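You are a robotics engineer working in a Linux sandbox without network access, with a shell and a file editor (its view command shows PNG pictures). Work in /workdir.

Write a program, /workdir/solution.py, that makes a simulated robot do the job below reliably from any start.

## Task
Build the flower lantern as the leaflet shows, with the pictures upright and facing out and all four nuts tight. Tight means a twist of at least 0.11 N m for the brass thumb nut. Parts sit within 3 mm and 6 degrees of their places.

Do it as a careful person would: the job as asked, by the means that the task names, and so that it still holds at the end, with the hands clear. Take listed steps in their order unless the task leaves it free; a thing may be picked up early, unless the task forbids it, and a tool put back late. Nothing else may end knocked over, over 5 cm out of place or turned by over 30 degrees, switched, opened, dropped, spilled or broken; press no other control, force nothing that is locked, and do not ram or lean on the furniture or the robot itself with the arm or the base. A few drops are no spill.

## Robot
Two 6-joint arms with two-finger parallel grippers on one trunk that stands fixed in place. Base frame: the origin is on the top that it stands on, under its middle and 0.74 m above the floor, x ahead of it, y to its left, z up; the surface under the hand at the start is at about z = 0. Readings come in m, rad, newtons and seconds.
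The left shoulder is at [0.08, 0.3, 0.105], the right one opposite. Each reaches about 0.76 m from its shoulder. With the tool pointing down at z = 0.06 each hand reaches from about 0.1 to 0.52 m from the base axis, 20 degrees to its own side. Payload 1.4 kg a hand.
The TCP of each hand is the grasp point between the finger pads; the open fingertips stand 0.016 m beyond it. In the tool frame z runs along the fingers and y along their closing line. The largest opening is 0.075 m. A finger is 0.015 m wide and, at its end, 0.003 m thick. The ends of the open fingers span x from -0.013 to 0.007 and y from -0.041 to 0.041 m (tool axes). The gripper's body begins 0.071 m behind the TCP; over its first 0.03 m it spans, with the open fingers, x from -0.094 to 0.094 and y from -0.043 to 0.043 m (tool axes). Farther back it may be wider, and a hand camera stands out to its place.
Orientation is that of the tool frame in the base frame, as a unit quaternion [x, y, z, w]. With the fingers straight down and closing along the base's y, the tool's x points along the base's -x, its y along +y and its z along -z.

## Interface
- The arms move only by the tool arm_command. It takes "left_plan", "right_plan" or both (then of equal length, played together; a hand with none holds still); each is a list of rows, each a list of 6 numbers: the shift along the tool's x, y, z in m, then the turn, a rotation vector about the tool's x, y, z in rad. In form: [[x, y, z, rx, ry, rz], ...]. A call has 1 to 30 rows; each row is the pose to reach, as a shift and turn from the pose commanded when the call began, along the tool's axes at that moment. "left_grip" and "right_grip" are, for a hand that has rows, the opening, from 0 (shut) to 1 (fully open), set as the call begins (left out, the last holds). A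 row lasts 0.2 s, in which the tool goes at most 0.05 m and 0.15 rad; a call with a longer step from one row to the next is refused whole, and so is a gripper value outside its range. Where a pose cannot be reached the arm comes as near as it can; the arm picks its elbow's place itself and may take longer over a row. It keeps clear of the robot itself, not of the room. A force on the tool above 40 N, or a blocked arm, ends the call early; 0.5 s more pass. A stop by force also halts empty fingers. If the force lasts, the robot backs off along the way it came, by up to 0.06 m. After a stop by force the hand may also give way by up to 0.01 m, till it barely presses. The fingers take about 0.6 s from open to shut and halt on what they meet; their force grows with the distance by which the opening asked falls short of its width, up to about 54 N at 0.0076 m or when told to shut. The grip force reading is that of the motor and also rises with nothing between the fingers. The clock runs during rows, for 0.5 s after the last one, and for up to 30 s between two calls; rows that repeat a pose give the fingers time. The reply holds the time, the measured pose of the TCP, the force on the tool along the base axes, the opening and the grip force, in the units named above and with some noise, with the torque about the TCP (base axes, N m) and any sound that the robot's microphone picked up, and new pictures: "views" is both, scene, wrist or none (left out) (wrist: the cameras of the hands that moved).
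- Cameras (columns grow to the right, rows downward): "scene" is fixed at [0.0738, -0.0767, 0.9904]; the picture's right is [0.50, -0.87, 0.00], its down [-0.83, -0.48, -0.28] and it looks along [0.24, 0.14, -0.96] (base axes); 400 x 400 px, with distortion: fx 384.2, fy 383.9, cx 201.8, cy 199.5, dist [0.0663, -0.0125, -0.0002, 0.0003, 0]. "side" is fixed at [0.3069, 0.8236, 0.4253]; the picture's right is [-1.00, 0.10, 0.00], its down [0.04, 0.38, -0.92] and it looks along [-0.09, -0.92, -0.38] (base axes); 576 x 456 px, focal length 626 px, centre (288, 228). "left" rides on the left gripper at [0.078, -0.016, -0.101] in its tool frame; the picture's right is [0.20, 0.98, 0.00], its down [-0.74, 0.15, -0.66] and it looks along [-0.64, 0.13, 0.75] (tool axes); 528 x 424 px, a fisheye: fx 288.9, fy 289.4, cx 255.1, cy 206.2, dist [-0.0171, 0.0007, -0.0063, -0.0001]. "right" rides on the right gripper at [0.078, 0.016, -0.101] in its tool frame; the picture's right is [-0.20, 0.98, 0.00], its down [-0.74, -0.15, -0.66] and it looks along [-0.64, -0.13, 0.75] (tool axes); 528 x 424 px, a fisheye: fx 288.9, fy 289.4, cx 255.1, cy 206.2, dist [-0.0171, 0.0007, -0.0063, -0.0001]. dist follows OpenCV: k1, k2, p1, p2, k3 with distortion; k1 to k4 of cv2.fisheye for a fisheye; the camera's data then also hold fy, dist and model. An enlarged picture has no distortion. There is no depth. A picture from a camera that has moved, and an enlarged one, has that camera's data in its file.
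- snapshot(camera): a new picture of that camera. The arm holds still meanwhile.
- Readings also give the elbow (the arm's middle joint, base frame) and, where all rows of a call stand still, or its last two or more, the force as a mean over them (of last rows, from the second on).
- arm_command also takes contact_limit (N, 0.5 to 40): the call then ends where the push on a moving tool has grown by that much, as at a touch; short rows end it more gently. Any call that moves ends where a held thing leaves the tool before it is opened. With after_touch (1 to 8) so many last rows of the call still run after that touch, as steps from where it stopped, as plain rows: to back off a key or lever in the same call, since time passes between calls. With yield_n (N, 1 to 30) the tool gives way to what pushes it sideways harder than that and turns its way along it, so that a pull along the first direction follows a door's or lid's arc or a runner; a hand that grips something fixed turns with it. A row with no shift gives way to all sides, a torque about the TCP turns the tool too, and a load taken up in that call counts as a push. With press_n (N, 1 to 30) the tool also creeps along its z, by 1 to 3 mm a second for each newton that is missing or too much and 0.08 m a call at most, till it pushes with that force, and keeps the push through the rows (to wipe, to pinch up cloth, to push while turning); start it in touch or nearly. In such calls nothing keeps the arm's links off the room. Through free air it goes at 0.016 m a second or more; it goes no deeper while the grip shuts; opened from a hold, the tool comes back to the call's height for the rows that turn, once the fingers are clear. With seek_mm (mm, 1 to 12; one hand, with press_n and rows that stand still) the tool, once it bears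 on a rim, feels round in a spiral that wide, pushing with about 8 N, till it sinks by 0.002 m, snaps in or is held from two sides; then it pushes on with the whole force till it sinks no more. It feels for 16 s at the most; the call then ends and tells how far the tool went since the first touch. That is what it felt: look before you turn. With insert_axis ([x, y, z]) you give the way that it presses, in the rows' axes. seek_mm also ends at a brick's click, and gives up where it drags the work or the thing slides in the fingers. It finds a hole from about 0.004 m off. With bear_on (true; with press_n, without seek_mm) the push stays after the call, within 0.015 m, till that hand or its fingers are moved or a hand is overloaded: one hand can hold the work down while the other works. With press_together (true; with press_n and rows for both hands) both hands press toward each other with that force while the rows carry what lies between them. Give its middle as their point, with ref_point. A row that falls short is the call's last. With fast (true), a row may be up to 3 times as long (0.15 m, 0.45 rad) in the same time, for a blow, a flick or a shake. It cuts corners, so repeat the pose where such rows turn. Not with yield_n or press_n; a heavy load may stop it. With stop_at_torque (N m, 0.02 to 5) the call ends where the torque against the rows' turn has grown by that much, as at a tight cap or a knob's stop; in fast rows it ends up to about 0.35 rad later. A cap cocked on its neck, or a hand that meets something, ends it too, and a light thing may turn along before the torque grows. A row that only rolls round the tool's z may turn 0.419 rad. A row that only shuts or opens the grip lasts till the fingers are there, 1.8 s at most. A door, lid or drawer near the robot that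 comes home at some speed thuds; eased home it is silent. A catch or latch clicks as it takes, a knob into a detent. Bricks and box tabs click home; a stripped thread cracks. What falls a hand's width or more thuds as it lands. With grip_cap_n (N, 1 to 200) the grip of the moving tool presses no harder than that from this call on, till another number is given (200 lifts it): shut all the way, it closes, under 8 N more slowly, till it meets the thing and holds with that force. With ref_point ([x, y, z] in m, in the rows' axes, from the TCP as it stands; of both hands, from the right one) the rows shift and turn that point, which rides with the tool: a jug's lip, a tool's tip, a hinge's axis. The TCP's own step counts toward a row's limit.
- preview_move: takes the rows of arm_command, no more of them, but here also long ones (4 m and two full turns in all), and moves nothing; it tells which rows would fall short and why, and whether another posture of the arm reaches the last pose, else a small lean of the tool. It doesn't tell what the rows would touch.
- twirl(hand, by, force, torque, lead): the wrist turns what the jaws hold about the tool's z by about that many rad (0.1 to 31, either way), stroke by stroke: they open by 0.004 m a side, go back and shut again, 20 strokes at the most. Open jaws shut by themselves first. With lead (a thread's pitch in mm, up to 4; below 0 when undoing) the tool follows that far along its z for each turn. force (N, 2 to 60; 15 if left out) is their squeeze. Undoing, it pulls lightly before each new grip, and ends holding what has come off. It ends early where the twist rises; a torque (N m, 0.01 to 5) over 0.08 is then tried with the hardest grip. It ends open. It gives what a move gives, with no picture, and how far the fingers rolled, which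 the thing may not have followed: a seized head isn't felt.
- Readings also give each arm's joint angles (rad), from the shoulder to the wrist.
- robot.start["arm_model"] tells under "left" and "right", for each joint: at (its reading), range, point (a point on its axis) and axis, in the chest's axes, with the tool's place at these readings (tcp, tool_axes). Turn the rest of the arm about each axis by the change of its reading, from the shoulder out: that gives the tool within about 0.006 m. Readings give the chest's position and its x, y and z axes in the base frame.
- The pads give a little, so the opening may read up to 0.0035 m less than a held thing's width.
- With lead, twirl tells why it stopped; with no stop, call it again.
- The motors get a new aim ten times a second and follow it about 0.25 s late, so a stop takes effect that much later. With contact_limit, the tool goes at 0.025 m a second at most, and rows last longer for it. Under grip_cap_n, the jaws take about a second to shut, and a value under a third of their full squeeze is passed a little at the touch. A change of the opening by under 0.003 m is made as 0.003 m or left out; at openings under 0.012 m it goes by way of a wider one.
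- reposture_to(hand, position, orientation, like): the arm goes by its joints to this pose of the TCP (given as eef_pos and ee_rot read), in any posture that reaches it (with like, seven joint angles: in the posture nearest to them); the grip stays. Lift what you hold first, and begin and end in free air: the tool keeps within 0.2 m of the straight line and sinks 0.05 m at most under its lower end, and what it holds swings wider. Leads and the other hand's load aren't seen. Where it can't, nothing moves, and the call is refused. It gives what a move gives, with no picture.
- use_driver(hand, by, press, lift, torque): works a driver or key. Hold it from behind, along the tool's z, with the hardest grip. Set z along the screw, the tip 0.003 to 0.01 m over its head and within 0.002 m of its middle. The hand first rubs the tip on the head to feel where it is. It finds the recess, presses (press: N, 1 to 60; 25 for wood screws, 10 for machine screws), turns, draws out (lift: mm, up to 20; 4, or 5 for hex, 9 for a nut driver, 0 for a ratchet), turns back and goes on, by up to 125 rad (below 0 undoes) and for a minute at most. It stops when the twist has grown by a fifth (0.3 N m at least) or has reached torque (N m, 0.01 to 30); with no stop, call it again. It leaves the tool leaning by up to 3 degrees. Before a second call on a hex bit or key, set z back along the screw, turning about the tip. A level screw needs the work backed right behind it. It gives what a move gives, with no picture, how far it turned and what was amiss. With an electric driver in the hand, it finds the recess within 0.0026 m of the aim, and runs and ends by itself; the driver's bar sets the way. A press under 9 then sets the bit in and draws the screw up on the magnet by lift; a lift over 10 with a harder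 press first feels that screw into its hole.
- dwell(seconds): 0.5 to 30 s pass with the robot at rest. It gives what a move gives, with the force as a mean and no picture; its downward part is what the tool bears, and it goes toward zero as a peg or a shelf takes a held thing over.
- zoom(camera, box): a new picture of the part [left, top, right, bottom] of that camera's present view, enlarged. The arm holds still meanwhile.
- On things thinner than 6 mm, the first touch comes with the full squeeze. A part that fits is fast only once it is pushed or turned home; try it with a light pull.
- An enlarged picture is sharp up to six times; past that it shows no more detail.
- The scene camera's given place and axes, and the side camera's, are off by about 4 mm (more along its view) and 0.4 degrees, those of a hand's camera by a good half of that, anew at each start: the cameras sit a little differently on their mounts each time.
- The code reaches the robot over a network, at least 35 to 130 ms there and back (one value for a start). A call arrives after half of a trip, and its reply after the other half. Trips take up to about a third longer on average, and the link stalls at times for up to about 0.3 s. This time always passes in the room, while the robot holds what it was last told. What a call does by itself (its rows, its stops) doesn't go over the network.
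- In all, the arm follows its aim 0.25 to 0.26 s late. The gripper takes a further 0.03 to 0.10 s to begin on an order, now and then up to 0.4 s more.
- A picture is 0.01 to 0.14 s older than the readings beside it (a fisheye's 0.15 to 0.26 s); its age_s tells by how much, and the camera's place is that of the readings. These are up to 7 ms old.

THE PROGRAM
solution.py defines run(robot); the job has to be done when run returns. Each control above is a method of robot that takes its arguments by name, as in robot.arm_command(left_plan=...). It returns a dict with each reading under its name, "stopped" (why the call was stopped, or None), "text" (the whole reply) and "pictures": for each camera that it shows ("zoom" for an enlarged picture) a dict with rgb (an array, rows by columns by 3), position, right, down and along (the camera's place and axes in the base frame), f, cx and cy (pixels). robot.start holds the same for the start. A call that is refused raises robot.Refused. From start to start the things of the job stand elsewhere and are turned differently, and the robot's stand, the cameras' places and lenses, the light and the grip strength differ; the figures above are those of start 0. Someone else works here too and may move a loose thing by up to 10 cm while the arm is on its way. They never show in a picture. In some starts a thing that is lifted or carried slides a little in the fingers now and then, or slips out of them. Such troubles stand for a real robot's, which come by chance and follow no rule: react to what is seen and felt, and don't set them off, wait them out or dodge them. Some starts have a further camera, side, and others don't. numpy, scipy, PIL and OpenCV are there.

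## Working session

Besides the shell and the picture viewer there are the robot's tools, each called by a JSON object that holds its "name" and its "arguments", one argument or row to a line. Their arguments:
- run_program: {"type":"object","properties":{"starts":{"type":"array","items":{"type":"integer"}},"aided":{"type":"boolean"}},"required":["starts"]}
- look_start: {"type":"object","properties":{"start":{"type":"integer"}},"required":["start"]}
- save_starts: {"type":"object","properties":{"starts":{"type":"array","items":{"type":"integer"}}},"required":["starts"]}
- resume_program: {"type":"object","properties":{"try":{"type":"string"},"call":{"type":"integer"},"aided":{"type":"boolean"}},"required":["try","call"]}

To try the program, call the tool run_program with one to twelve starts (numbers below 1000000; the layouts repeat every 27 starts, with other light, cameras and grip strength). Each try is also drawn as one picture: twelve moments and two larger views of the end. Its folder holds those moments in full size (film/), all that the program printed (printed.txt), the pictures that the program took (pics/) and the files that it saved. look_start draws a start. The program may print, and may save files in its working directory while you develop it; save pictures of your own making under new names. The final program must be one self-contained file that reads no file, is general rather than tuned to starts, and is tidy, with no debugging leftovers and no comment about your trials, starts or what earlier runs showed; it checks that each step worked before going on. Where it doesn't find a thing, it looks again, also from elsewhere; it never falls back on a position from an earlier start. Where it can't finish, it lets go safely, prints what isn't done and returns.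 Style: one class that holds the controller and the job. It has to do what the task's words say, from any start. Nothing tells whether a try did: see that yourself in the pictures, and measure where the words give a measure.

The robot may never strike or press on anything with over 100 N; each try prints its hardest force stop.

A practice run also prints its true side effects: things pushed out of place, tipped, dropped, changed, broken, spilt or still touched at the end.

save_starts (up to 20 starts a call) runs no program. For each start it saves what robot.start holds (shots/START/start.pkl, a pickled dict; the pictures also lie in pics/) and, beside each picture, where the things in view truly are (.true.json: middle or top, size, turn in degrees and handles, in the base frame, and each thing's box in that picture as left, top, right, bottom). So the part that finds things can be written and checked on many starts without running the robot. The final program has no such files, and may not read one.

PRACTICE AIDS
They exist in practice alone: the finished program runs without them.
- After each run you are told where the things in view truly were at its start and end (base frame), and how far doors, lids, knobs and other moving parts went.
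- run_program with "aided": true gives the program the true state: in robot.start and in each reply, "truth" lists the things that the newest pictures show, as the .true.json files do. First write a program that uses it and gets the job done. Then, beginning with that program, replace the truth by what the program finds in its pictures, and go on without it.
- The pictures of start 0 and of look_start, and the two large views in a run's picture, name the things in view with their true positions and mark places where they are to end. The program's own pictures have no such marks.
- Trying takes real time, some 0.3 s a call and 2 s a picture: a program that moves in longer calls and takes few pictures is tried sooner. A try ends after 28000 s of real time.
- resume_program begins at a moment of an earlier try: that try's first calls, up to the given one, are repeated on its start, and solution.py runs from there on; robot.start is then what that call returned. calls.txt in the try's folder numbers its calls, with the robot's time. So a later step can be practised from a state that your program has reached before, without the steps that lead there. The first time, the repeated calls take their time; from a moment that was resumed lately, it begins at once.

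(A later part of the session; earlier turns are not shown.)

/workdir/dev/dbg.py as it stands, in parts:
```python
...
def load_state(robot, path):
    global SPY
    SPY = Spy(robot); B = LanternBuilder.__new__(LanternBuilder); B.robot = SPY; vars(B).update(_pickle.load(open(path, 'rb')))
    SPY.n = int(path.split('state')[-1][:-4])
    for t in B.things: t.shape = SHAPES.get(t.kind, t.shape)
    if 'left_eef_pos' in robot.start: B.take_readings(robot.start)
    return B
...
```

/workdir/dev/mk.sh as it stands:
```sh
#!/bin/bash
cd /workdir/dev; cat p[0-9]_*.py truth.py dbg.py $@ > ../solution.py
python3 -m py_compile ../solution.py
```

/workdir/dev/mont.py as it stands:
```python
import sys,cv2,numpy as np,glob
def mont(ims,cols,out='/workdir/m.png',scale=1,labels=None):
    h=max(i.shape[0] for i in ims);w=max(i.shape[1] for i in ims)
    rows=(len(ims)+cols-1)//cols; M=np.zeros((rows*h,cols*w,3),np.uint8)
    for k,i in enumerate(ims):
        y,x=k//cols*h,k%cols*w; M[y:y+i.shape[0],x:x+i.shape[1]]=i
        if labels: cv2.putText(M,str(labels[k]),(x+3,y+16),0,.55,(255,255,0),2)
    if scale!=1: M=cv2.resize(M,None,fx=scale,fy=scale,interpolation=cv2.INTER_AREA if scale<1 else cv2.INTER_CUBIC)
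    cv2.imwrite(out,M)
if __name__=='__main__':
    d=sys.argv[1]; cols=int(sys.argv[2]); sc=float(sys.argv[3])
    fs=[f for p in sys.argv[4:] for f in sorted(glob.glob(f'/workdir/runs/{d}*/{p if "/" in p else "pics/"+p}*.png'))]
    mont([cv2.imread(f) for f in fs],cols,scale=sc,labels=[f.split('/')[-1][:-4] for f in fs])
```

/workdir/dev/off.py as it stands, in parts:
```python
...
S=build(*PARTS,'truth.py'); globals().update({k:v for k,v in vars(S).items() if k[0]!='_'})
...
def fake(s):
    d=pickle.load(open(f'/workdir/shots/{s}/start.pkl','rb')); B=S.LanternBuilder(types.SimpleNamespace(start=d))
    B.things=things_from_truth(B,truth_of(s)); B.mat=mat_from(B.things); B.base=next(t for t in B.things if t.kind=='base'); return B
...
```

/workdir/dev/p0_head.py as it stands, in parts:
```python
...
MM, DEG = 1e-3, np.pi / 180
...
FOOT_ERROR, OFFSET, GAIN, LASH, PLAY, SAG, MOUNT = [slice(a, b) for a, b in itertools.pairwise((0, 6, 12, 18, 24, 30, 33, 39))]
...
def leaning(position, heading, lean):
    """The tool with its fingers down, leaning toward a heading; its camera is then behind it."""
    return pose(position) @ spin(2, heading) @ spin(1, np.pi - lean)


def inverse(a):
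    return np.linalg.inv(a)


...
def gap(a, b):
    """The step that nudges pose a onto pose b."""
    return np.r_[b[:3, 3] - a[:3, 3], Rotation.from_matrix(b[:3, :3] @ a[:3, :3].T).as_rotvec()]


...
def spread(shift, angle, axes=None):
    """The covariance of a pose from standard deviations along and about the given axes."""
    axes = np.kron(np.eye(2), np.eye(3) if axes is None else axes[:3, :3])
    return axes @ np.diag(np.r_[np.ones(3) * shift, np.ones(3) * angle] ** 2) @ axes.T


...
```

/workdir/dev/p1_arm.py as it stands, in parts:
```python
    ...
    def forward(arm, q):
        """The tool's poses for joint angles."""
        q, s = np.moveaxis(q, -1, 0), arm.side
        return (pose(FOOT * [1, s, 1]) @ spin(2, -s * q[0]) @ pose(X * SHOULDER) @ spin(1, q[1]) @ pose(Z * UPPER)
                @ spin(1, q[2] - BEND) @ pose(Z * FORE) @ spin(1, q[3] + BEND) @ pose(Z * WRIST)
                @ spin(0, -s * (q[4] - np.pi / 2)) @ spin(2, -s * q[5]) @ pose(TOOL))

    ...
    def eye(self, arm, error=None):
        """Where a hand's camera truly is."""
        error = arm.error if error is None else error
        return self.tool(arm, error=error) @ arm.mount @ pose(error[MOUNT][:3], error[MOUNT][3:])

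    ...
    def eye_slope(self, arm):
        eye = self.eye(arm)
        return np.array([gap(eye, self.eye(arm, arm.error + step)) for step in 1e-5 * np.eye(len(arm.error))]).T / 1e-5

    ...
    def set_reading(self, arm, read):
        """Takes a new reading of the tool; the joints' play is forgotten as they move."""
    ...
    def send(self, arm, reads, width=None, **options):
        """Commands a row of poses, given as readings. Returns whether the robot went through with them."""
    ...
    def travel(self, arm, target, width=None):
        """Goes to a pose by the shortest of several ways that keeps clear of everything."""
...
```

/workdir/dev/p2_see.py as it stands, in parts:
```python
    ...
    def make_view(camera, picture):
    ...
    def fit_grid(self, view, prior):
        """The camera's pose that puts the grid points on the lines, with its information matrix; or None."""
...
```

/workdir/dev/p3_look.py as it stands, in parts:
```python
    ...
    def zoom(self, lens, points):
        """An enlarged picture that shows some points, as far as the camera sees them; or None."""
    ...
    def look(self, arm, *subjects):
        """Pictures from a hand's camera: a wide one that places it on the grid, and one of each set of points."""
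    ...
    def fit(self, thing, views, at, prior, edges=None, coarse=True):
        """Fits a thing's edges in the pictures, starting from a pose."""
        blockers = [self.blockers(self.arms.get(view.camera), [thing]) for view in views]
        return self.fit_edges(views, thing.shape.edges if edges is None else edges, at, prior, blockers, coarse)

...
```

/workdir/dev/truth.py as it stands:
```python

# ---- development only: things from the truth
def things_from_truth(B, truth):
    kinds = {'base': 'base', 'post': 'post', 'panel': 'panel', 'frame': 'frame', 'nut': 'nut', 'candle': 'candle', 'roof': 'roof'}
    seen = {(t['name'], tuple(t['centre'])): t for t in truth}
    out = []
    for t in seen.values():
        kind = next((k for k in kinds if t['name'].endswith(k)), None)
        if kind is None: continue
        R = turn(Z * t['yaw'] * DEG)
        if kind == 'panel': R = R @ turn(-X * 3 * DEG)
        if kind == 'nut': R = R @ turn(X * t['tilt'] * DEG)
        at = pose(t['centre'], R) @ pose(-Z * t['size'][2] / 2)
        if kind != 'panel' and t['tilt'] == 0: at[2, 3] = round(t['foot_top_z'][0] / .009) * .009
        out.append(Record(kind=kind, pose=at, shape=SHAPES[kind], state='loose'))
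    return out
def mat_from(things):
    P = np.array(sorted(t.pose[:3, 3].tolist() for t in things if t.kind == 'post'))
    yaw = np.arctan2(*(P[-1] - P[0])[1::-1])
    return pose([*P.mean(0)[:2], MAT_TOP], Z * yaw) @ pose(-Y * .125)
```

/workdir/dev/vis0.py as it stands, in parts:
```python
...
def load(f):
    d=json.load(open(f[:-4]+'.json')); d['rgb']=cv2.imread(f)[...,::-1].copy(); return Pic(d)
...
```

```bash
cd /workdir/dev; python3 - <<'EOF'
import pickle,numpy as np
np.set_printoptions(precision=1,suppress=True,linewidth=200,sign=' ')
q0,L=pickle.load(open('../runs/010_start3/sysid.pkl','rb'))
print(q0)
for tag,qs,q,ja,F,read in L[28:]:
    print(tag[:4],'aim',(qs[-1]-q0)*1e3,'q',(q-q0)*1e3, 'ja', (ja[[0,1,3,4,5,6]]-L[0][3][[0,1,3,4,5,6]])*1e3 if tag=='same' else '')
EOF
python3 -c "import matplotlib; print(matplotlib.__version__)"
```

```text
[ 0.5  0.2  1.1  1.5  1.8  0.5]
rand aim [ 9.9  5.5  6.4  0.3  5.5  2.2] q [ -1.    0.7  12.2  -4.7  -2.4 -10. ] ja 
rand aim [  3.7  -0.9  -8.8   6.2 -11.6  -1.4] q [ -0.8  -1.6   1.3   1.  -12.2 -10.8] ja 
rand aim [-1.2 -6.3  3.7 -1.2 -2.6  3.1] q [-4.  -1.3  0.5  0.4 -5.  -9.2] ja 
rand aim [ -2.9   8.3   2.1  -2.8 -11.7  -7.8] q [ -8.    1.4   6.3  -0.6 -13.2 -13.2] ja 
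rand aim [ 6.5 -0.3 -1.7  9.9 -7.7 -3.5] q [ -0.2  -1.1   6.9   4.9 -10.5  -9.7] ja 
rand aim [-2.8  3.5 -4.  -3.7 -9.6  4.4] q [ -6.   -2.    5.3  -4.8 -15.6  -5.4] ja 
rand aim [ 4.8 -2.9  1.  -7.8 -2.8  8.3] q [-2.3 -3.   6.1 -7.6 -8.4  4.9] ja 
rand aim [ 0.8 13.9 -4.7  3.5 -1.2  3.4] q [-2.9 11.9 -3.9  3.7 -4.3  3. ] ja 
rand aim [ -0.   -3.4  -5.2  18.4  -0.5 -12.1] q [ -2.4   1.    0.1  12.   -1.6 -13.2] ja 
rand aim [-3.9  4.1 -3.   8.2  6.  -0.9] q [-2.   0.9  0.7  8.   4.4 -6. ] ja 
rand aim [-2.8 -6.  -4.2 -8.8  7.2  9.5] q [-1.4 -2.6 -3.2 -5.9  4.2  0.9] ja 
rand aim [ -7.5  -7.1 -10.6  -5.8 -18.6  -6.9] q [ -6.7  -4.5  -4.   -6.4 -14.6  -3.3] ja 
jump aim [ 20.  20.  20.  20.  20.  20.] q [ 15.8  10.8  26.2   9.1  19.1  12.9] ja 
same aim [ 0.  0.  0.  0.  0.  0.] q [ 2.8  6.7  4.6  4.4  3.2 -0.4] ja [ 4.  1. 12. -5.  7. -2.]
same aim [ 0.  0.  0.  0.  0.  0.] q [ 2.5  6.2  5.6  3.8  3.1 -0.6] ja [ 4.  1. 12. -5.  7. -2.]
same aim [ 0.  0.  0.  0.  0.  0.] q [ 2.5  6.5  4.9  4.3  3.1 -0.6] ja [ 4.  1. 12. -5.  7. -2.]
same aim [ 0.  0.  0.  0.  0.  0.] q [ 2.5  6.5  4.9  4.3  3.1 -0.6] ja [ 4.  1. 12. -5.  7. -2.]
same aim [ 0.  0.  0.  0.  0.  0.] q [ 2.5  6.5  4.9  4.3  3.1 -0.6] ja [ 4.  1. 12. -5.  7. -2.]
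same aim [ 0.  0.  0.  0.  0.  0.] q [ 2.5  6.7  4.2  5.   3.4  1.3] ja [ 4.  1. 12. -5.  7. -2.]
jump aim [-20. -20. -20. -20. -20. -20.] q [-16.9 -15.  -16.  -15.3 -17.  -17.7] ja 
same aim [ 0.  0.  0.  0.  0.  0.] q [-3.9 -4.6 -1.4 -4.8 -2.3 -2.4] ja [ -3.  -7.   2. -11.   2.  -4.]
same aim [ 0.  0.  0.  0.  0.  0.] q [-1.9 -2.9 -3.9 -2.7 -0.3 -2.7] ja [ -2.  -9.   2. -11.   2.  -6.]
same aim [ 0.  0.  0.  0.  0.  0.] q [-1.8 -3.3 -3.5 -2.8 -0.2 -2.6] ja [ -2.  -9.   2. -11.   2.  -6.]
same aim [ 0.  0.  0.  0.  0.  0.] q [-1.8 -3.5 -2.8 -3.3 -0.2 -2.6] ja [ -2.  -9.   2. -11.   2.  -6.]
same aim [ 0.  0.  0.  0.  0.  0.] q [-1.8 -3.5 -2.8 -3.3 -0.2 -2.6] ja [ -2.  -9.   2. -11.   2.  -6.]
same aim [ 0.  0.  0.  0.  0.  0.] q [-1.8 -3.5 -2.8 -3.3 -0.2 -2.6] ja [ -2.  -7.   2. -11.   2.  -6.]
jump aim [ 20.  20.  20.  20.  20.  20.] q [ 17.7  23.2  11.6  18.1  14.7  20.3] ja 
same aim [ 0.  0.  0.  0.  0.  0.] q [ 5.1 14.5 -3.   4.7  3.9  1.8] ja [ 7. 10.  4. -2.  7.  0.]
same aim [ 0.  0.  0.  0.  0.  0.] q [ 4.8 14.2 -2.8  4.6  3.8  1.5] ja [ 7.  8.  4. -2.  9.  0.]
same aim [ 0.  0.  0.  0.  0.  0.] q [ 4.8 14.5 -3.5  5.1  3.8  1.5] ja [ 7.  8.  4. -2.  9.  0.]
same aim [ 0.  0.  0.  0.  0.  0.] q [ 4.8 14.5 -3.5  5.1  3.8  1.5] ja [ 7.  8.  4. -2.  9.  0.]
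same aim [ 0.  0.  0.  0.  0.  0.] q [ 5.7 15.6 -5.   6.8  6.2  4.2] ja [ 7.  8.  4. -2.  9.  0.]
same aim [ 0.  0.  0.  0.  0.  0.] q [ 5.7 15.8 -5.7  7.3  6.2  4.2] ja [ 5.  8.  4. -2.  9.  0.]
ramp aim [-4. -4. -4. -4. -4. -4.] q [-0.6 -2.7  1.1 -7.7  0.5  0.5] ja 
ramp aim [-3. -3. -3. -3. -3. -3.] q [  2.9  -3.9   7.4 -10.    1.5  -2. ] ja 
ramp aim [-2. -2. -2. -2. -2. -2.] q [ 0.5 -3.7  5.5 -9.3 -0.3 -0.1] ja 
ramp aim [-1. -1. -1. -1. -1. -1.] q [  1.2  -5.6   8.7 -10.6  -0.5  -1.4] ja 
ramp aim [ 0.  0.  0.  0.  0.  0.] q [ 0.7 -3.9  6.7 -8.7 -1.6 -1.6] ja 
ramp aim [ 1.  1.  1.  1.  1.  1.] q [ 2.9 -0.5  6.3  1.3  0.7 -2.6] ja 
ramp aim [ 2.  2.  2.  2.  2.  2.] q [ 0.7 -0.7 11.5 -1.8 -0.9 -2.5] ja 
ramp aim [ 3.  3.  3.  3.  3.  3.] q [ 0.7 -0.7 11.5 -1.8 -0.9 -2.5] ja 
ramp aim [ 4.  4.  4.  4.  4.  4.] q [ 2.8 -0.  11.5 -1.1  1.6 -0.7] ja 
ramp aim [ 5.  5.  5.  5.  5.  5.] q [ 2.4  1.4 15.6 -2.3  1.3 -0.6] ja 
ramp aim [ 6.  6.  6.  6.  6.  6.] q [ 1.4  1.4 17.5 -2.6  0.1 -1.2] ja 
ramp aim [ 7.  7.  7.  7.  7.  7.] q [  5.9   4.2  13.8   3.5   5.5   0.8] ja 
ramp aim [ 8.  8.  8.  8.  8.  8.] q [  7.7   3.5  17.5   2.3   7.9   4.4] ja 
ramp aim [ 9.  9.  9.  9.  9.  9.] q [  7.    3.3  19.8   0.7   4.7   2.2] ja 
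ramp aim [ 10.  10.  10.  10.  10.  10.] q [10.8  2.4 27.5 -1.   5.7  6.4] ja 
ramp aim [ 11.  11.  11.  11.  11.  11.] q [  9.6   5.7  20.9   5.    6.5   7.3] ja 
ramp aim [ 12.  12.  12.  12.  12.  12.] q [  9.4   6.4  21.4   3.8   6.4   7.2] ja 
ramp aim [ 13.  13.  13.  13.  13.  13.] q [ 10.3  10.7  19.7   7.8  10.    8.1] ja 
ramp aim [ 14.  14.  14.  14.  14.  14.] q [ 13.7   9.9  22.8   6.2  10.5   9.4] ja 
ramp aim [ 15.  15.  15.  15.  15.  15.] q [ 13.    8.1  32.2   2.8   9.8   7.3] ja 
ramp aim [ 4.  4.  4.  4.  4.  4.] q [ 6.1  2.1 19.5 -0.6  4.4  5.2] ja 
ramp aim [ 3.  3.  3.  3.  3.  3.] q [  5.7   3.9  12.9   1.4   3.5   4.7] ja 
ramp aim [ 2.  2.  2.  2.  2.  2.] q [ 4.   3.5 12.1 -2.1  3.1  2.7] ja 
ramp aim [ 1.  1.  1.  1.  1.  1.] q [ 2.9  2.8  8.5 -0.8  1.9  1.5] ja 
ramp aim [ 0.  0.  0.  0.  0.  0.] q [ 4.3  1.9  9.6 -5.3  3.1  4.4] ja 
ramp aim [-1. -1. -1. -1. -1. -1.] q [ 6.1  2.3  9.1 -5.1  3.3  4.1] ja 
ramp aim [-2. -2. -2. -2. -2. -2.] q [ 2.   2.5  3.5 -2.   3.2  1.8] ja 
ramp aim [-3. -3. -3. -3. -3. -3.] q [ 2.1  3.6  1.3 -0.9  3.3  1.9] ja 
ramp aim [-4. -4. -4. -4. -4. -4.] q [ -2.5  -7.5  10.7 -11.7  -2.4   1.3] ja 
ramp aim [-5. -5. -5. -5. -5. -5.] q [ -2.6  -7.2  10.3 -11.7  -2.5   1.1] ja 
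ramp aim [-6. -6. -6. -6. -6. -6.] q [ -2.9  -7.2   9.8 -11.3  -2.6   0.9] ja 
ramp aim [-7. -7. -7. -7. -7. -7.] q [ -3.9  -7.6   4.4 -13.3  -5.   -8.5] ja 
ramp aim [-8. -8. -8. -8. -8. -8.] q [ -5.9  -6.2   2.2 -11.9  -4.  -10.7] ja 
ramp aim [-9. -9. -9. -9. -9. -9.] q [ -5.7  -6.    1.9 -11.8  -3.9 -10.5] ja 
ramp aim [-10. -10. -10. -10. -10. -10.] q [ -8.8  -8.2  -3.4 -12.1  -9.3  -9.2] ja 
ramp aim [-11. -11. -11. -11. -11. -11.] q [-12.3  -9.9  -3.6 -12.6  -9.7 -12.8] ja 
ramp aim [-12. -12. -12. -12. -12. -12.] q [ -9.2 -12.1  -1.7 -16.3  -8.8 -12.2] ja 
ramp aim [-13. -13. -13. -13. -13. -13.] q [-10.5 -15.6   2.7 -20.4  -9.6 -11.7] ja 
ramp aim [-14. -14. -14. -14. -14. -14.] q [-15.6 -12.4  -6.8 -17.6 -16.7 -15.6] ja 
ramp aim [-15. -15. -15. -15. -15. -15.] q [-14.3 -11.8 -10.7 -19.2 -13.2 -13.4] ja 
dith aim [ 0.  0.  0.  0.  0.  0.] q [-6.9 -4.5  8.8 -6.6 -4.4 -8.3] ja 
dith aim [ 0.  0.  0.  0.  0.  0.] q [-1.  -2.8  7.4 -2.2  0.1 -2.8] ja 
dith aim [ 0.  0.  0.  0.  0.  0.] q [ 0.   2.5 -2.2  2.2  0.5 -1.8] ja 
dith aim [ 0.  0.  0.  0.  0.  0.] q [ 3.1  1.7  4.6  0.2 -1.2 -2.3] ja 
dith aim [ 0.  0.  0.  0.  0.  0.] q [-0.1 -1.9  9.6 -8.4 -1.4 -8.1] ja 
dith aim [ 0.  0.  0.  0.  0.  0.] q [-4.2 -3.4 -2.3  4.5 -6.5 -7.2] ja 
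dith aim [ 0.  0.  0.  0.  0.  0.] q [-3.4 -4.1 13.  -5.1 -1.3 -2.8] ja 
dith aim [ 0.  0.  0.  0.  0.  0.] q [-1.9 -3.7  6.8  0.1 -2.5 -1.2] ja 
dith aim [ 0.  0.  0.  0.  0.  0.] q [ 2.1 -2.9 13.5 -5.3 -2.8 -1. ] ja 
dith aim [ 0.  0.  0.  0.  0.  0.] q [-1.7 -3.7 15.2 -9.   0.2 -1.5] ja 
dith aim [ 0.  0.  0.  0.  0.  0.] q [-1.  -3.3 11.9 -6.1  0.5 -0.8] ja 
dith aim [ 0.  0.  0.  0.  0.  0.] q [  0.4 -10.   21.  -12.5  -2.6  -5.4] ja 
onew aim [ 4.  4.  4.  4.  4.  4.] q [ 3.1 -4.  14.1 -5.3  0.6  1.4] ja 
onew aim [-4. -4. -4. -4. -4. -4.] q [ 0.1 -1.9 10.  -1.8 -1.   0.8] ja 
onew aim [ 4.  4.  4.  4.  4.  4.] q [-4.8 -7.5 15.5 -5.4 -3.8 -5.9] ja 
onew aim [-4. -4. -4. -4. -4. -4.] q [-1.6  1.4 -1.  -2.1 -3.3 -7.3] ja 
onew aim [ 4.  4.  4.  4.  4.  4.] q [-1.5 -5.7 14.5 -4.6 -0.6 -1. ] ja 
onew aim [-4. -4. -4. -4. -4. -4.] q [-2.  -1.5  2.8 -4.2 -1.1  0. ] ja 
onew aim [ 4.  4.  4.  4.  4.  4.] q [-3.9  1.   8.4 -1.7 -3.5 -2.6] ja 
onew aim [-4. -4. -4. -4. -4. -4.] q [-5.6  1.3  0.5 -1.9 -4.5 -4.8] ja 
onew aim [ 4.  4.  4.  4.  4.  4.] q [-0.7 -6.7 12.1 -7.6 -0.  -5. ] ja 
onew aim [-4. -4. -4. -4. -4. -4.] q [-4.1  1.7  1.8 -1.7 -5.  -3. ] ja 
onew aim [ 4.  4.  4.  4.  4.  4.] q [-2.9  1.4 11.  -0.3 -3.6 -3.2] ja 
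onew aim [-4. -4. -4. -4. -4. -4.] q [-1.5  1.3  4.7  0.9  0.2 -0.9] ja Traceback (most recent call last):
  File "<string>", line 1, in <module>
    import matplotlib; print(matplotlib.__version__)
    ^^^^^^^^^^^^^^^^^
ModuleNotFoundError: No module named 'matplotlib'
```

```bash
cd /workdir/dev; python3 - <<'EOF'
from off import *
np.set_printoptions(precision=1,suppress=True,linewidth=200,sign=' ')
B=fake(3); arm=B.arms['left']
q0,L=pickle.load(open('../runs/010_start3/sysid.pkl','rb'))
G={}
for tag,qs,q,ja,F,read in L:
    g=gap(B.forward(arm,qs[-1]),read)*1e3; G.setdefault(tag,[]).append(g)
    if tag in('same','jump','ramp'): print(tag[:4],g,F)
for k,v in G.items(): print(k,np.mean(v,0),np.std(v,0))
EOF
grep -n "" ../runs/010_start3/calls.txt | sed -n 48,60p
```

```text
jump [  1.1   1.1   1.6  -5.3 -11.4  -2.6] [-1.5  2.3 -2. ]
same [-0.8  0.  -3.5 10.4 12.3 -2.1] [ 0.6  0.1  0.1]
same [-0.8  0.1 -3.6 10.4 12.3 -2.1] [ 0.3  0.1  0. ]
same [-0.8  0.1 -3.5 10.4 12.3 -2.1] [ 0.1 -0.5 -1.2]
same [-0.8  0.1 -3.5 10.4 12.3 -2.1] [ 0.2 -0.1 -0.3]
same [-0.8  0.1 -3.5 10.4 12.3 -2.1] [-0.1  0.2 -0.3]
same [-0.8  0.1 -3.4 10.  12.3 -0.1] [-0.3  0.7 -0.8]
jump [-0.9 -0.2 -3.   7.9 10.9  0.2] [ 0.9 -0.9  1.1]
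same [ 1.   0.6  2.  -6.2 -8.3  0.9] [ 0.   0.   0.4]
same [ 0.9  0.3  2.1 -3.8 -8.3 -0.7] [ 0.   0.2 -0.7]
same [ 0.8  0.3  2.1 -3.8 -8.3 -0.7] [ 0.4  1.2  0.1]
same [ 0.8  0.3  2.  -3.8 -8.3 -0.7] [-0.1  0.   0.8]
same [ 0.8  0.3  2.  -3.8 -8.3 -0.7] [ 0.2  0.1  0.4]
same [ 0.8  0.3  2.  -3.8 -8.3 -0.7] [-0.3  0.4  0.4]
jump [ 1.6 -1.1  1.2 -8.  -3.6  1.1] [-1.4  1.  -0.4]
same [ 0.6 -1.6 -3.9 10.4 12.3 -2.1] [-1.   0.7 -2.1]
same [ 0.6 -1.5 -3.9 10.4 12.3 -2.1] [-0.7 -0.6 -0.7]
same [ 0.6 -1.5 -3.8 10.4 12.3 -2.1] [-0.3  0.9 -0.9]
same [ 0.6 -1.5 -3.8 10.4 12.3 -2.1] [-1.4 -0.3 -1.2]
same [ 0.6 -1.5 -3.8 12.  12.3  0.3] [ 0.6 -1.1 -0.4]
same [ 0.6 -1.5 -3.7 12.  12.3  0.3] [-0.3  0.2 -1.6]
ramp [ 0.2 -0.7 -1.6  3.3  0.5  2.4] [ 0.9 -1.5  0.6]
ramp [-0.3 -1.3 -2.2  4.6  0.2 -3.4] [-3.   2.2 -4.2]
ramp [ 0.3 -0.9 -1.1 -0.1 -2.  -0.2] [ 0.6  0.4 -0.3]
ramp [ 0.1 -0.8 -0.7 -1.6 -4.2 -2.4] [ 1.8 -1.1  0.7]
ramp [ 0.4 -0.7 -0.2 -3.5 -4.4 -2.7] [ 1.2  0.1 -0.2]
ramp [-1.1 -0.  -1.   3.1  3.7 -5.4] [ 2.5 -0.6  1.9]
ramp [-0.6  0.5 -1.6  0.8  3.9 -3.7] [ 1.2 -1.6  1.3]
ramp [-0.3  0.5 -0.9 -1.1  1.8 -4. ] [ 0.3 -0.4  0.3]
ramp [-0.2  0.3 -0.5 -1.1 -0.3 -3.9] [ 0.7 -0.8  0. ]
ramp [ 0.1  0.5 -1.4 -1.1  1.5 -3.8] [-0.1  0.2  0.8]
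ramp [ 0.2  0.8 -1.3 -3.1  1.3 -4. ] [-0.2  0.1 -0.4]
ramp [-0.3  0.6 -0.8  1.2  1.2 -5.1] [-1.5  1.7 -2.3]
ramp [-0.3  0.4 -0.9  0.9 -0.5 -3.1] [-1.   1.9 -2.7]
ramp [-0.2  0.3 -0.8 -2.7 -0.7 -5.6] [ 1.  -0.3  0. ]
ramp [-1.  -0.4 -1.9 -2.7  1.1 -5.5] [-0.1  0.5  1.8]
ramp [-0.6  0.2 -0.8 -3.1  1.  -3.4] [ 1.7 -0.2  0.6]
ramp [-0.   0.1 -0.5 -5.1 -1.1 -3.6] [ 0.3  0.2  0.3]
ramp [ 0.3  0.5 -0.9 -1.2  0.8 -2.8] [ 0.3  0.1 -0.2]
ramp [-0.1 -0.3 -0.8 -2.8 -1.  -5. ] [ 0.   0.9 -0.3]
ramp [-0.3  0.3 -2.  -2.5  0.9 -6.8] [ 0.1 -0.5  0.2]
ramp [-1.2 -0.1 -3.3  4.3  7.6 -0.8] [-0.3 -0.4  0.5]
ramp [-1.  -0.5 -2.8  4.3  7.8 -0.9] [-1.4  1.1 -2.1]
ramp [-0.3 -0.4 -3.   4.3  6.  -1. ] [ 0.  -0.5 -0.5]
ramp [-0.4 -0.3 -2.5  4.3  6.1 -1.1] [-0.2  0.4 -0.9]
ramp [-0.1 -1.2 -2.9  3.9  4.   0.8] [ 1.  -0.6  0.5]
ramp [-0.6 -1.8 -3.5  6.1  6.2 -0.9] [-2.3  1.4 -3.4]
ramp [-0.2 -0.6 -2.8  7.7  6.4  1.3] [ 2.3 -1.7  0.9]
ramp [-0.4 -0.8 -3.3  9.6  8.6  1.6] [-0.5  0.7 -1.1]
ramp [-0.5 -0.2 -2.5  0.9  2.4  3.9] [ 1.6 -0.4  0.6]
ramp [-0.6 -0.3 -3.1  2.8  4.6  4.2] [-1.3 -0.2 -1. ]
ramp [-0.9 -0.3 -3.6  4.7  6.8  4.5] [-0.8 -0.6 -1.4]
ramp [-0.2 -0.6 -2.6  4.3  3.  -3.8] [-1.   0.3 -0.9]
ramp [-0.   0.1 -3.1  8.1  5.2 -3.1] [-0.4 -0.2 -0.9]
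ramp [-0.3 -0.1 -3.7 10.   7.4 -2.9] [-0.7 -0.6  0.5]
ramp [-0.1 -0.3 -2.3  3.2  5.2 -0.2] [-0.8  0.3 -0.9]
ramp [ 0.   0.8 -2.3  5.1  5.5  0.1] [-1.1 -0.2 -0.8]
ramp [-0.3 -0.3 -2.5  5.5  3.7 -1.9] [-1.3  0.5 -2.6]
ramp [-0.5 -0.1 -3.1  4.9  3.6  0. ] [-0.8 -0.1 -1.4]
ramp [ 0.3  0.  -2.3  0.9  5.7 -0.9] [ 0.1 -1.4  0.6]
ramp [ 0.9 -0.5 -1.9  2.4  2.2  1.4] [ 0.9 -1.3  1.6]
rand [-0.   0.5 -1.   1.1  2.4 -1.5] [ 0.9  1.2  1.1  3.   3.9  3.9]
jump [ 0.6 -0.1 -0.1 -1.8 -1.4 -0.5] [ 1.1  0.9  2.1  7.   9.3  1.6]
same [ 0.2 -0.4 -1.8  5.7  5.4 -1.2] [ 0.7  0.8  2.7  7.   9.7  1. ]
ramp [-0.3 -0.2 -2.   2.   2.8 -1.8] [ 0.4  0.6  1.   3.8  3.2  2.8]
dither [-0.4  0.5 -1.3  0.8  2.5 -2.7] [ 0.6  0.8  1.1  1.8  2.1  2.8]
oneway [-0.3  0.6 -1.5  0.8  3.9 -1. ] [ 0.8  0.8  2.   6.8  8.4  2.5]
48:48 61.3 s arm_command
49:49 62.1 s arm_command
50:50 62.9 s arm_command
51:51 63.7 s arm_command
52:52 64.5 s arm_command
53:53 65.3 s arm_command
54:54 66.1 s arm_command
55:55 66.9 s arm_command
56:56 67.7 s arm_command
57:57 68.5 s arm_command
58:58 69.3 s arm_command
59:59 70.1 s arm_command
60:60 70.9 s arm_command
```

```bash
cd /workdir/dev; cat > x2.py <<'EOF'
def run(robot):
    global SAVE
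    SAVE = False
    B = load_state(robot, '/workdir/runs/008_start3/state19.pkl'); arm = B.arms['left']
    B.travel(arm, leaning([.27, .17, .17], -25 * DEG, 15 * DEG), .03); q0 = arm.q.copy(); rng = np.random.default_rng(0); L = []
    B.look(arm); arm.lens.pose = B.eye(arm)
    def go(tag, qs):
        B.send(arm, B.forward(arm, np.array(qs))); r = B.robot.last
        v = B.robot.zoom(camera='left', box=[110, 0, 400, 290])['pictures']['zoom']; v = B.make_view('left', v)
        B.set_reading(arm, v.read @ inverse(arm.mount)); v.pose = B.eye(arm)
        f = B.fit_grid(v, spread(.001, .005)); 
        if f: v.pose = f.pose
        b = B.fit(B.base, [v], B.base.pose, spread(.002, .01))
        L.append((tag, np.array(qs), arm.q.copy(), arm.force.copy(), arm.torque.copy(), f and f.pose, f and f.information, inverse(v.pose) @ b.pose, b.cov))
    for i in range(30): go('rand', [q0 + rng.normal(size=6) * .007])
    for s in (1, -1):
        for i in range(12): go('ramp', [q0 + s * (i * .0025 - .014)])
    for i in range(8):
        d = rng.choice([-1, 1], 6); go('back', [q0 + d * .03] * 2 + [q0 - d * .004])
    _pickle.dump((q0, L, arm.error), open('sysid.pkl', 'wb'))
EOF
./mk.sh x2.py
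```

```text
(no output)
```

{"name": "resume_program", "arguments": {
  "try": "008_start3",
  "call": 19
}}

```text
start 3: the program ran to its end; ended at 114 s after 126 calls; force stops 0; side effects: none; picture: runs/011_start3/film.png
truly, at the start (base frame, m): lantern base middle [0.315, 0.1, 0.077], turned -90.0 degrees; battery candle middle [0.344, -0.179, 0.04], turned -77.0 degrees; grooved corner post middle [0.219, 0.225, 0.06], turned -90.0 degrees; grooved corner post middle [0.283, 0.225, 0.06], turned -90.0 degrees; grooved corner post middle [0.347, 0.225, 0.06], turned -90.0 degrees; grooved corner post middle [0.411, 0.225, 0.06], turned -90.0 degrees; flower panel middle [0.222, 0.325, 0.056], turned -90.0 degrees; flower panel middle [0.286, 0.325, 0.056], turned -90.0 degrees; flower panel middle [0.35, 0.325, 0.056], turned -90.0 degrees; flower panel middle [0.414, 0.325, 0.056], turned -90.0 degrees; lantern top frame middle [0.375, -0.06, 0.022], turned -90.0 degrees; lantern roof middle [0.099, -0.082, 0.021], turned -75.0 degrees; brass thumb nut middle [0.422, 0.052, 0.016], turned -63.0 degrees; brass thumb nut middle [0.24, -0.116, 0.016], turned 104.0 degrees; brass thumb nut middle [0.229, 0.04, 0.016], turned 89.0 degrees; brass thumb nut middle [0.224, -0.065, 0.016], turned -143.0 degrees
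truly, at the end (base frame, m): lantern base middle [0.315, 0.1, 0.077], turned -90.0 degrees; battery candle middle [0.344, -0.179, 0.04], turned -77.0 degrees; grooved corner post middle [0.219, 0.225, 0.06], turned -90.0 degrees; grooved corner post middle [0.283, 0.225, 0.06], turned -90.0 degrees; grooved corner post middle [0.347, 0.225, 0.06], turned -90.0 degrees; grooved corner post middle [0.411, 0.225, 0.06], turned -90.0 degrees; flower panel middle [0.222, 0.325, 0.056], turned -90.0 degrees; flower panel middle [0.286, 0.325, 0.056], turned -90.0 degrees; flower panel middle [0.35, 0.325, 0.056], turned -90.0 degrees; flower panel middle [0.414, 0.325, 0.056], turned -90.0 degrees; lantern top frame middle [0.375, -0.06, 0.022], turned -90.0 degrees; lantern roof middle [0.099, -0.082, 0.021], turned -75.0 degrees; brass thumb nut middle [0.422, 0.052, 0.016], turned -63.0 degrees; brass thumb nut middle [0.24, -0.116, 0.016], turned 104.0 degrees; brass thumb nut middle [0.229, 0.04, 0.016], turned 89.0 degrees; brass thumb nut middle [0.224, -0.065, 0.016], turned -143.0 degrees
```

```bash
cd /workdir/dev; cat > t9.py <<'EOF'
from off import *
np.set_printoptions(precision=1,suppress=True,linewidth=200,sign=' ')
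B=fake(3); arm=B.arms['left']
q0,L,err=pickle.load(open('../runs/011_start3/sysid.pkl','rb')); err[PLAY]=0; err[LASH]=0; arm.error=err
D=[];Q=[];A=[]
for tag,qs,q,F,Tq,cam,info,rel,cov in L:
    arm.q=q; e=B.eye(arm); J=B.eye_slope(arm)[:,PLAY]; g=gap(e,cam); d=np.linalg.solve(J,g); D.append(d);Q.append(q-q0);A.append(qs[-1]-q0)
D=np.array(D);Q=np.array(Q);A=np.array(A); D-=D.mean(0)
Ji=np.linalg.inv(J); print('noise sd',np.sqrt(np.diag(Ji@np.linalg.inv(info)@Ji.T))*1e3,'std',D.std(0)*1e3)
for i in range(20,len(L)): print(L[i][0],'q',Q[i]*1e3,'aim-q',(A[i]-Q[i])*1e3,'true-model',D[i]*1e3)
for j in range(6):
    out=[]
    for w in (.0005,.001,.002,.003,.004,.006,.009):
        s=0;S=[]
        for i in range(len(L)):
            if L[i][0]=='back': s=np.sign(L[i][1][0][j]-q0[j]); s=np.clip(s+(Q[i,j]-s*.026)/w,-1,1)
            elif i: s=np.clip(s+(Q[i,j]-Q[i-1,j])/w,-1,1)
            S.append(s)
        X_=np.c_[S,np.ones(len(S))]; c=np.linalg.lstsq(X_,D[:,j],rcond=None)[0]; out.append(f'{w*1e3:.1f}:{c[0]*1e3:.1f}/{np.std(D[:,j]-X_@c)*1e3:.2f}')
    X_=np.c_[A[:,j]-Q[:,j],np.ones(len(S))]; c=np.linalg.lstsq(X_,D[:,j],rcond=None)[0]
    print(j,*out,'| aim-q',round(c[0],2),round(np.std(D[:,j]-X_@c)*1e3,2))
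EOF
python3 t9.py
```

```text
noise sd [ 0.8  1.1  1.2  0.8  0.8  0.9] std [ 3.5  2.   1.1  1.5  2.3  1.9]
rand q [  3.1   2.2   7.3 -10.2   3.1  -3.3] aim-q [ 2.4  3.7 -6.7  0.2 -4.1 -2.1] true-model [-3.3 -1.1  0.3 -0.4  0.1 -0.6]
rand q [-6.5  3.3 -1.7 -7.8 -2.9 -2.3] aim-q [-3.4 -1.4 -2.3  0.6 -4.4  4.2] true-model [ 1.6 -0.8  1.9 -1.7  1.  -1.4]
rand q [-4.3  3.3  0.6 -1.   1.7 -0.3] aim-q [ 6.8  6.  -0.7  8.3  8.1  8.3] true-model [-2.8  0.5 -0.4 -1.2 -0.9 -0.4]
rand q [-14.8   9.9   0.   -1.5   1.1  -0.6] aim-q [-1.7 -1.3  2.4  4.4  1.5  3.3] true-model [ 2.8 -1.9  1.  -0.8 -0.3 -0.2]
rand q [-1.1 -3.1 -5.7 -2.7 -4.   3. ] aim-q [ 3.3  0.6 -7.6  1.9 -1.6  4.5] true-model [-0.5  9.2 -0.7  1.   3.4 -1. ]
rand q [-3.9 -2.2 -4.7 -3.9 -3.4 -9.1] aim-q [ 1.9  2.8 -1.2  0.3  3.3 -1.3] true-model [ 2.7  0.  -1.1  0.5  0.8  0.7]
rand q [  2.6  -0.7  -5.7 -16.3   2.   -3.4] aim-q [-0.5 -0.1 -2.6 -0.5  1.6  1.4] true-model [-4.   0.8 -0.8  6.4 -1.  -0.5]
rand q [-3.5 -4.9 18.8 -4.7  0.  -6.8] aim-q [-0.2  3.2 -6.1  4.3  0.6 -3.6] true-model [ 3.5 -0.5 -1.5 -4.3  1.5  0.5]
rand q [12.5  2.5 16.1 -3.   8.1  4.7] aim-q [-1.   4.  -8.6  3.3 -1.7 -2.1] true-model [-6.  -0.7  0.9 -1.4 -3.3 -1.4]
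rand q [  6.    0.7  -0.2   1.7 -12.7  -2.9] aim-q [ -1.7  -1.8 -10.1   5.5  -0.8   1.2] true-model [ 2.9 -0.5  2.  -0.8  2.4  0.9]
ramp q [-14.4 -14.4  -9.  -13.8 -12.9 -11.7] aim-q [ 0.4  0.4 -5.  -0.2 -1.1 -2.3] true-model [ 5.6  9.7 -0.9  4.2  0.9  2.5]
ramp q [-11.6 -13.2  -9.8 -13.2 -11.5 -11.1] aim-q [ 0.1  1.7 -1.7  1.7  0.  -0.4] true-model [ 0.3 -0.6  0.4 -0.6 -0.7 -0.1]
ramp q [-11.5  -8.  -10.6  -7.9 -11.5 -11.3] aim-q [ 2.5 -1.   1.6 -1.1  2.5  2.3] true-model [ 0.2 -0.5  0.5 -0.6 -0.5 -0.2]
ramp q [ -5.9  -8.3 -10.2  -8.5  -6.7  -7.2] aim-q [-0.6  1.8  3.7  2.   0.2  0.7] true-model [-3.2 -0.3 -0.1  0.1 -1.2 -1. ]
ramp q [-8.3 -6.7 -4.3 -7.8 -7.5 -9. ] aim-q [ 4.3  2.7  0.3  3.8  3.5  5. ] true-model [-0.6 -0.2  0.2 -0.7 -0.1  0.9]
ramp q [-7.3 -6.2 -3.  -7.  -7.5 -8.2] aim-q [ 5.8  4.7  1.5  5.5  6.   6.7] true-model [-1.4 -0.5 -0.5 -0.   0.   0.7]
ramp q [-2.  -1.2 -2.6 -4.6 -3.3 -5.2] aim-q [ 3.   2.2  3.6  5.6  4.3  6.2] true-model [-2.  -0.4 -0.7 -0.  -0.8  0.1]
ramp q [ 0.8  2.1 -1.3 -1.9  0.  -3.5] aim-q [ 2.7  1.4  4.8  5.4  3.5  7. ] true-model [-1.8 -1.   0.2 -0.1 -1.3  0.4]
ramp q [ 6.   4.8  0.8  1.6  3.7  7.4] aim-q [-0.   1.2  5.2  4.4  2.3 -1.4] true-model [-5.1 -1.5  0.5 -1.2 -1.4 -2.1]
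ramp q [ 7.4  7.5  3.3  4.6  4.3  8.7] aim-q [ 1.1  1.   5.2  3.9  4.2 -0.2] true-model [-1.9 -0.1 -0.1 -0.6 -1.4  0. ]
ramp q [  8.9  10.3   5.9   7.9   5.    9.4] aim-q [ 2.1  0.7  5.1  3.1  6.   1.6] true-model [-2.1 -0.4 -0.1 -1.1 -1.3 -0.2]
ramp q [  9.3  12.9   8.9  10.2   5.1   8.7] aim-q [ 4.2  0.6  4.6  3.3  8.4  4.8] true-model [-1.2 -0.3 -0.4 -0.5 -1.   0.3]
ramp q [  9.3  13.    8.9  10.3   5.1   8.7] aim-q [ 4.7  1.   5.1  3.7  8.9  5.3] true-model [-1.1 -0.6  0.1 -0.8 -1.   0.4]
ramp q [  9.5  14.8   9.6   9.9   5.6   8.7] aim-q [ 2.  -3.3  1.9  1.6  5.9  2.8] true-model [-1.1 -0.8 -0.7  0.4 -1.3  0.6]
ramp q [  9.9  14.2   9.4   8.6   5.4   8.3] aim-q [-0.9 -5.2 -0.4  0.4  3.6  0.7] true-model [-1.2 -0.8 -0.5  0.6 -1.2  0.4]
ramp q [  6.8  12.3   9.    8.3   4.1   5.6] aim-q [-0.3 -5.8 -2.5 -1.8  2.4  0.9] true-model [ 1.9 -0.7 -0.  -0.2 -0.1 -0.4]
ramp q [  2.7  12.    6.    7.    2.7   2.6] aim-q [ 1.3 -8.  -2.  -3.   1.3  1.4] true-model [ 3.4 -1.4  0.7  1.1  1.3  0.3]
ramp q [-0.8  7.5  2.2  5.6  0.9 -0.8] aim-q [ 2.3 -6.  -0.7 -4.1  0.6  2.3] true-model [ 1.  -0.8  0.7  0.1 -1.   0.1]
ramp q [-4.   5.3  2.   5.  -0.9 -1.8] aim-q [ 3.  -6.3 -3.  -6.  -0.1  0.8] true-model [ 2.7 -0.  -0.3  0.6  0.6 -0.1]
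ramp q [-1.8 -4.3  1.9 -2.3 -0.4 -2. ] aim-q [-1.7  0.8 -5.4 -1.2 -3.1 -1.5] true-model [ 0.1 -0.4 -0.1  0.3 -0.6 -0.4]
ramp q [-2.1 -4.6 -2.4 -3.1 -0.7 -1.5] aim-q [-3.9 -1.4 -3.6 -2.9 -5.3 -4.5] true-model [ 0.4 -0.6  2.  -0.5 -0.4 -1. ]
ramp q [-7.8 -8.8 -4.6 -9.1 -6.1 -5.1] aim-q [-0.7  0.3 -3.9  0.6 -2.4 -3.4] true-model [ 1.9 -0.3  0.1 -0.1  0.7 -0.7]
ramp q [-8.  -8.7 -7.1 -9.  -6.  -5.9] aim-q [-3.  -2.3 -3.9 -2.  -5.  -5.1] true-model [ 2.  -0.4 -0.5  0.2  0.5  0.1]
ramp q [-15.3  -7.9 -14.4 -11.2 -13.2 -18.1] aim-q [ 1.8 -5.6  0.9 -2.3 -0.3  4.6] true-model [ 7.9 -1.2  0.5  0.5  7.  10.3]
back q [-0.3 -0.2 -2.   3.4 -0.2  0.4] aim-q [ 4.3 -3.8  6.  -7.4 -3.8  3.6] true-model [-4.9  0.2  0.1 -0.9  0.7 -2.3]
back q [-2.7  3.7 -0.5  1.9  0.3 -2.3] aim-q [-1.3  0.3 -3.5 -5.9 -4.3 -1.7] true-model [ 3.  -4.1  3.3 -0.   0.6  0.6]
back q [-3.4 -3.6  3.3 -2.1 -0.3 -2.5] aim-q [-0.6 -0.4 -7.3  6.1 -3.7 -1.5] true-model [ 2.7  1.3  1.3 -0.7  1.1  0.1]
back q [-6.2 -3.   9.3 -6.6 -2.4 -5.3] aim-q [ 2.2 -1.  -5.3 10.6 -1.6  1.3] true-model [ 2.7  2.6 -2.1 -0.2  0.6  0.3]
back q [ -6.3  -2.4   6.4  -2.5  -2.7 -11.3] aim-q [10.3 -1.6 -2.4  6.5 -1.3  7.3] true-model [-1.6  1.6 -3.   0.   5.9  6. ]
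back q [-2.4  0.3 -4.  -0.1 -2.2 -2.8] aim-q [-1.6 -4.3  0.  -3.9 -1.8  6.8] true-model [ 5.5  4.6  1.3  4.4  4.2 -2.1]
back q [-1.5 -1.6  0.9  6.2 -0.8  1.2] aim-q [ -2.5   5.6   3.1 -10.2  -3.2   2.8] true-model [ 5.3 -1.8 -2.9  3.3  2.  -0.2]
back q [-4.8 -6.3  9.9 -3.4 -1.6 -3.8] aim-q [  0.8   2.3 -13.9  -0.6  -2.4  -0.2] true-model [ 3.3  0.4  1.1  0.5  1.5  0.4]
0 0.5:-2.8/2.31 1.0:-2.9/2.23 2.0:-3.2/2.05 3.0:-3.3/2.08 4.0:-3.3/2.16 6.0:-3.3/2.33 9.0:-3.2/2.61 | aim-q -0.32 3.4
1 0.5:-0.7/1.91 1.0:-0.8/1.91 2.0:-0.8/1.89 3.0:-0.9/1.87 4.0:-1.0/1.86 6.0:-1.2/1.83 9.0:-1.3/1.83 | aim-q -0.0 2.03
2 0.5:-0.6/0.99 1.0:-0.6/1.00 2.0:-0.5/1.00 3.0:-0.5/1.01 4.0:-0.6/1.01 6.0:-0.6/1.01 9.0:-0.7/1.02 | aim-q -0.04 1.11
3 0.5:-0.8/1.31 1.0:-0.8/1.33 2.0:-0.8/1.36 3.0:-0.7/1.39 4.0:-0.7/1.40 6.0:-0.8/1.41 9.0:-0.8/1.44 | aim-q -0.15 1.41
4 0.5:-1.5/1.92 1.0:-1.5/1.90 2.0:-1.6/1.90 3.0:-1.7/1.91 4.0:-1.9/1.87 6.0:-2.0/1.88 9.0:-2.2/1.88 | aim-q -0.12 2.3
5 0.5:-0.8/1.75 1.0:-0.8/1.77 2.0:-0.8/1.79 3.0:-0.8/1.79 4.0:-0.8/1.80 6.0:-0.9/1.78 9.0:-1.1/1.74 | aim-q 0.12 1.87
```

```bash
cd /workdir/dev; sed -i 's/B.send(arm, B.forward(arm, np.array(qs))); r = B.robot.last/B.send(arm, B.forward(arm, np.array(qs))); r = B.robot.last; qa = arm.q.copy(); _time.sleep(.6)/; s/b.pose, b.cov))/b.pose, qa))/' x2.py; ./mk.sh x2.py; sed -i 's/011_start3/012_start3/; s/range(20,len(L))/range(28,len(L))/; s/,.true-model.,D\[i\]\*1e3)/,"true-model",D[i]*1e3,"creep",(L[i][2]-L[i][8])*1e3)/' t9.py; grep -n "creep" t9.py
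```

```text
10:for i in range(28,len(L)): print(L[i][0],'q',Q[i]*1e3,'aim-q',(A[i]-Q[i])*1e3,"true-model",D[i]*1e3,"creep",(L[i][2]-L[i][8])*1e3)
```

{"name": "resume_program", "arguments": {
  "try": "008_start3",
  "call": 19
}}

```text
start 3: the program ran to its end; ended at 152 s after 126 calls; force stops 0; side effects: none; picture: runs/012_start3/film.png
truly, at the start (base frame, m): lantern base middle [0.315, 0.1, 0.077], turned -90.0 degrees; battery candle middle [0.344, -0.179, 0.04], turned -77.0 degrees; grooved corner post middle [0.219, 0.225, 0.06], turned -90.0 degrees; grooved corner post middle [0.283, 0.225, 0.06], turned -90.0 degrees; grooved corner post middle [0.347, 0.225, 0.06], turned -90.0 degrees; grooved corner post middle [0.411, 0.225, 0.06], turned -90.0 degrees; flower panel middle [0.222, 0.325, 0.056], turned -90.0 degrees; flower panel middle [0.286, 0.325, 0.056], turned -90.0 degrees; flower panel middle [0.35, 0.325, 0.056], turned -90.0 degrees; flower panel middle [0.414, 0.325, 0.056], turned -90.0 degrees; lantern top frame middle [0.375, -0.06, 0.022], turned -90.0 degrees; lantern roof middle [0.099, -0.082, 0.021], turned -75.0 degrees; brass thumb nut middle [0.422, 0.052, 0.016], turned -63.0 degrees; brass thumb nut middle [0.24, -0.116, 0.016], turned 104.0 degrees; brass thumb nut middle [0.229, 0.04, 0.016], turned 89.0 degrees; brass thumb nut middle [0.224, -0.065, 0.016], turned -143.0 degrees
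truly, at the end (base frame, m): lantern base middle [0.315, 0.1, 0.077], turned -90.0 degrees; battery candle middle [0.344, -0.179, 0.04], turned -77.0 degrees; grooved corner post middle [0.219, 0.225, 0.06], turned -90.0 degrees; grooved corner post middle [0.283, 0.225, 0.06], turned -90.0 degrees; grooved corner post middle [0.347, 0.225, 0.06], turned -90.0 degrees; grooved corner post middle [0.411, 0.225, 0.06], turned -90.0 degrees; flower panel middle [0.222, 0.325, 0.056], turned -90.0 degrees; flower panel middle [0.286, 0.325, 0.056], turned -90.0 degrees; flower panel middle [0.35, 0.325, 0.056], turned -90.0 degrees; flower panel middle [0.414, 0.325, 0.056], turned -90.0 degrees; lantern top frame middle [0.375, -0.06, 0.022], turned -90.0 degrees; lantern roof middle [0.099, -0.082, 0.021], turned -75.0 degrees; brass thumb nut middle [0.422, 0.052, 0.016], turned -63.0 degrees; brass thumb nut middle [0.24, -0.116, 0.016], turned 104.0 degrees; brass thumb nut middle [0.229, 0.04, 0.016], turned 89.0 degrees; brass thumb nut middle [0.224, -0.065, 0.016], turned -143.0 degrees
```

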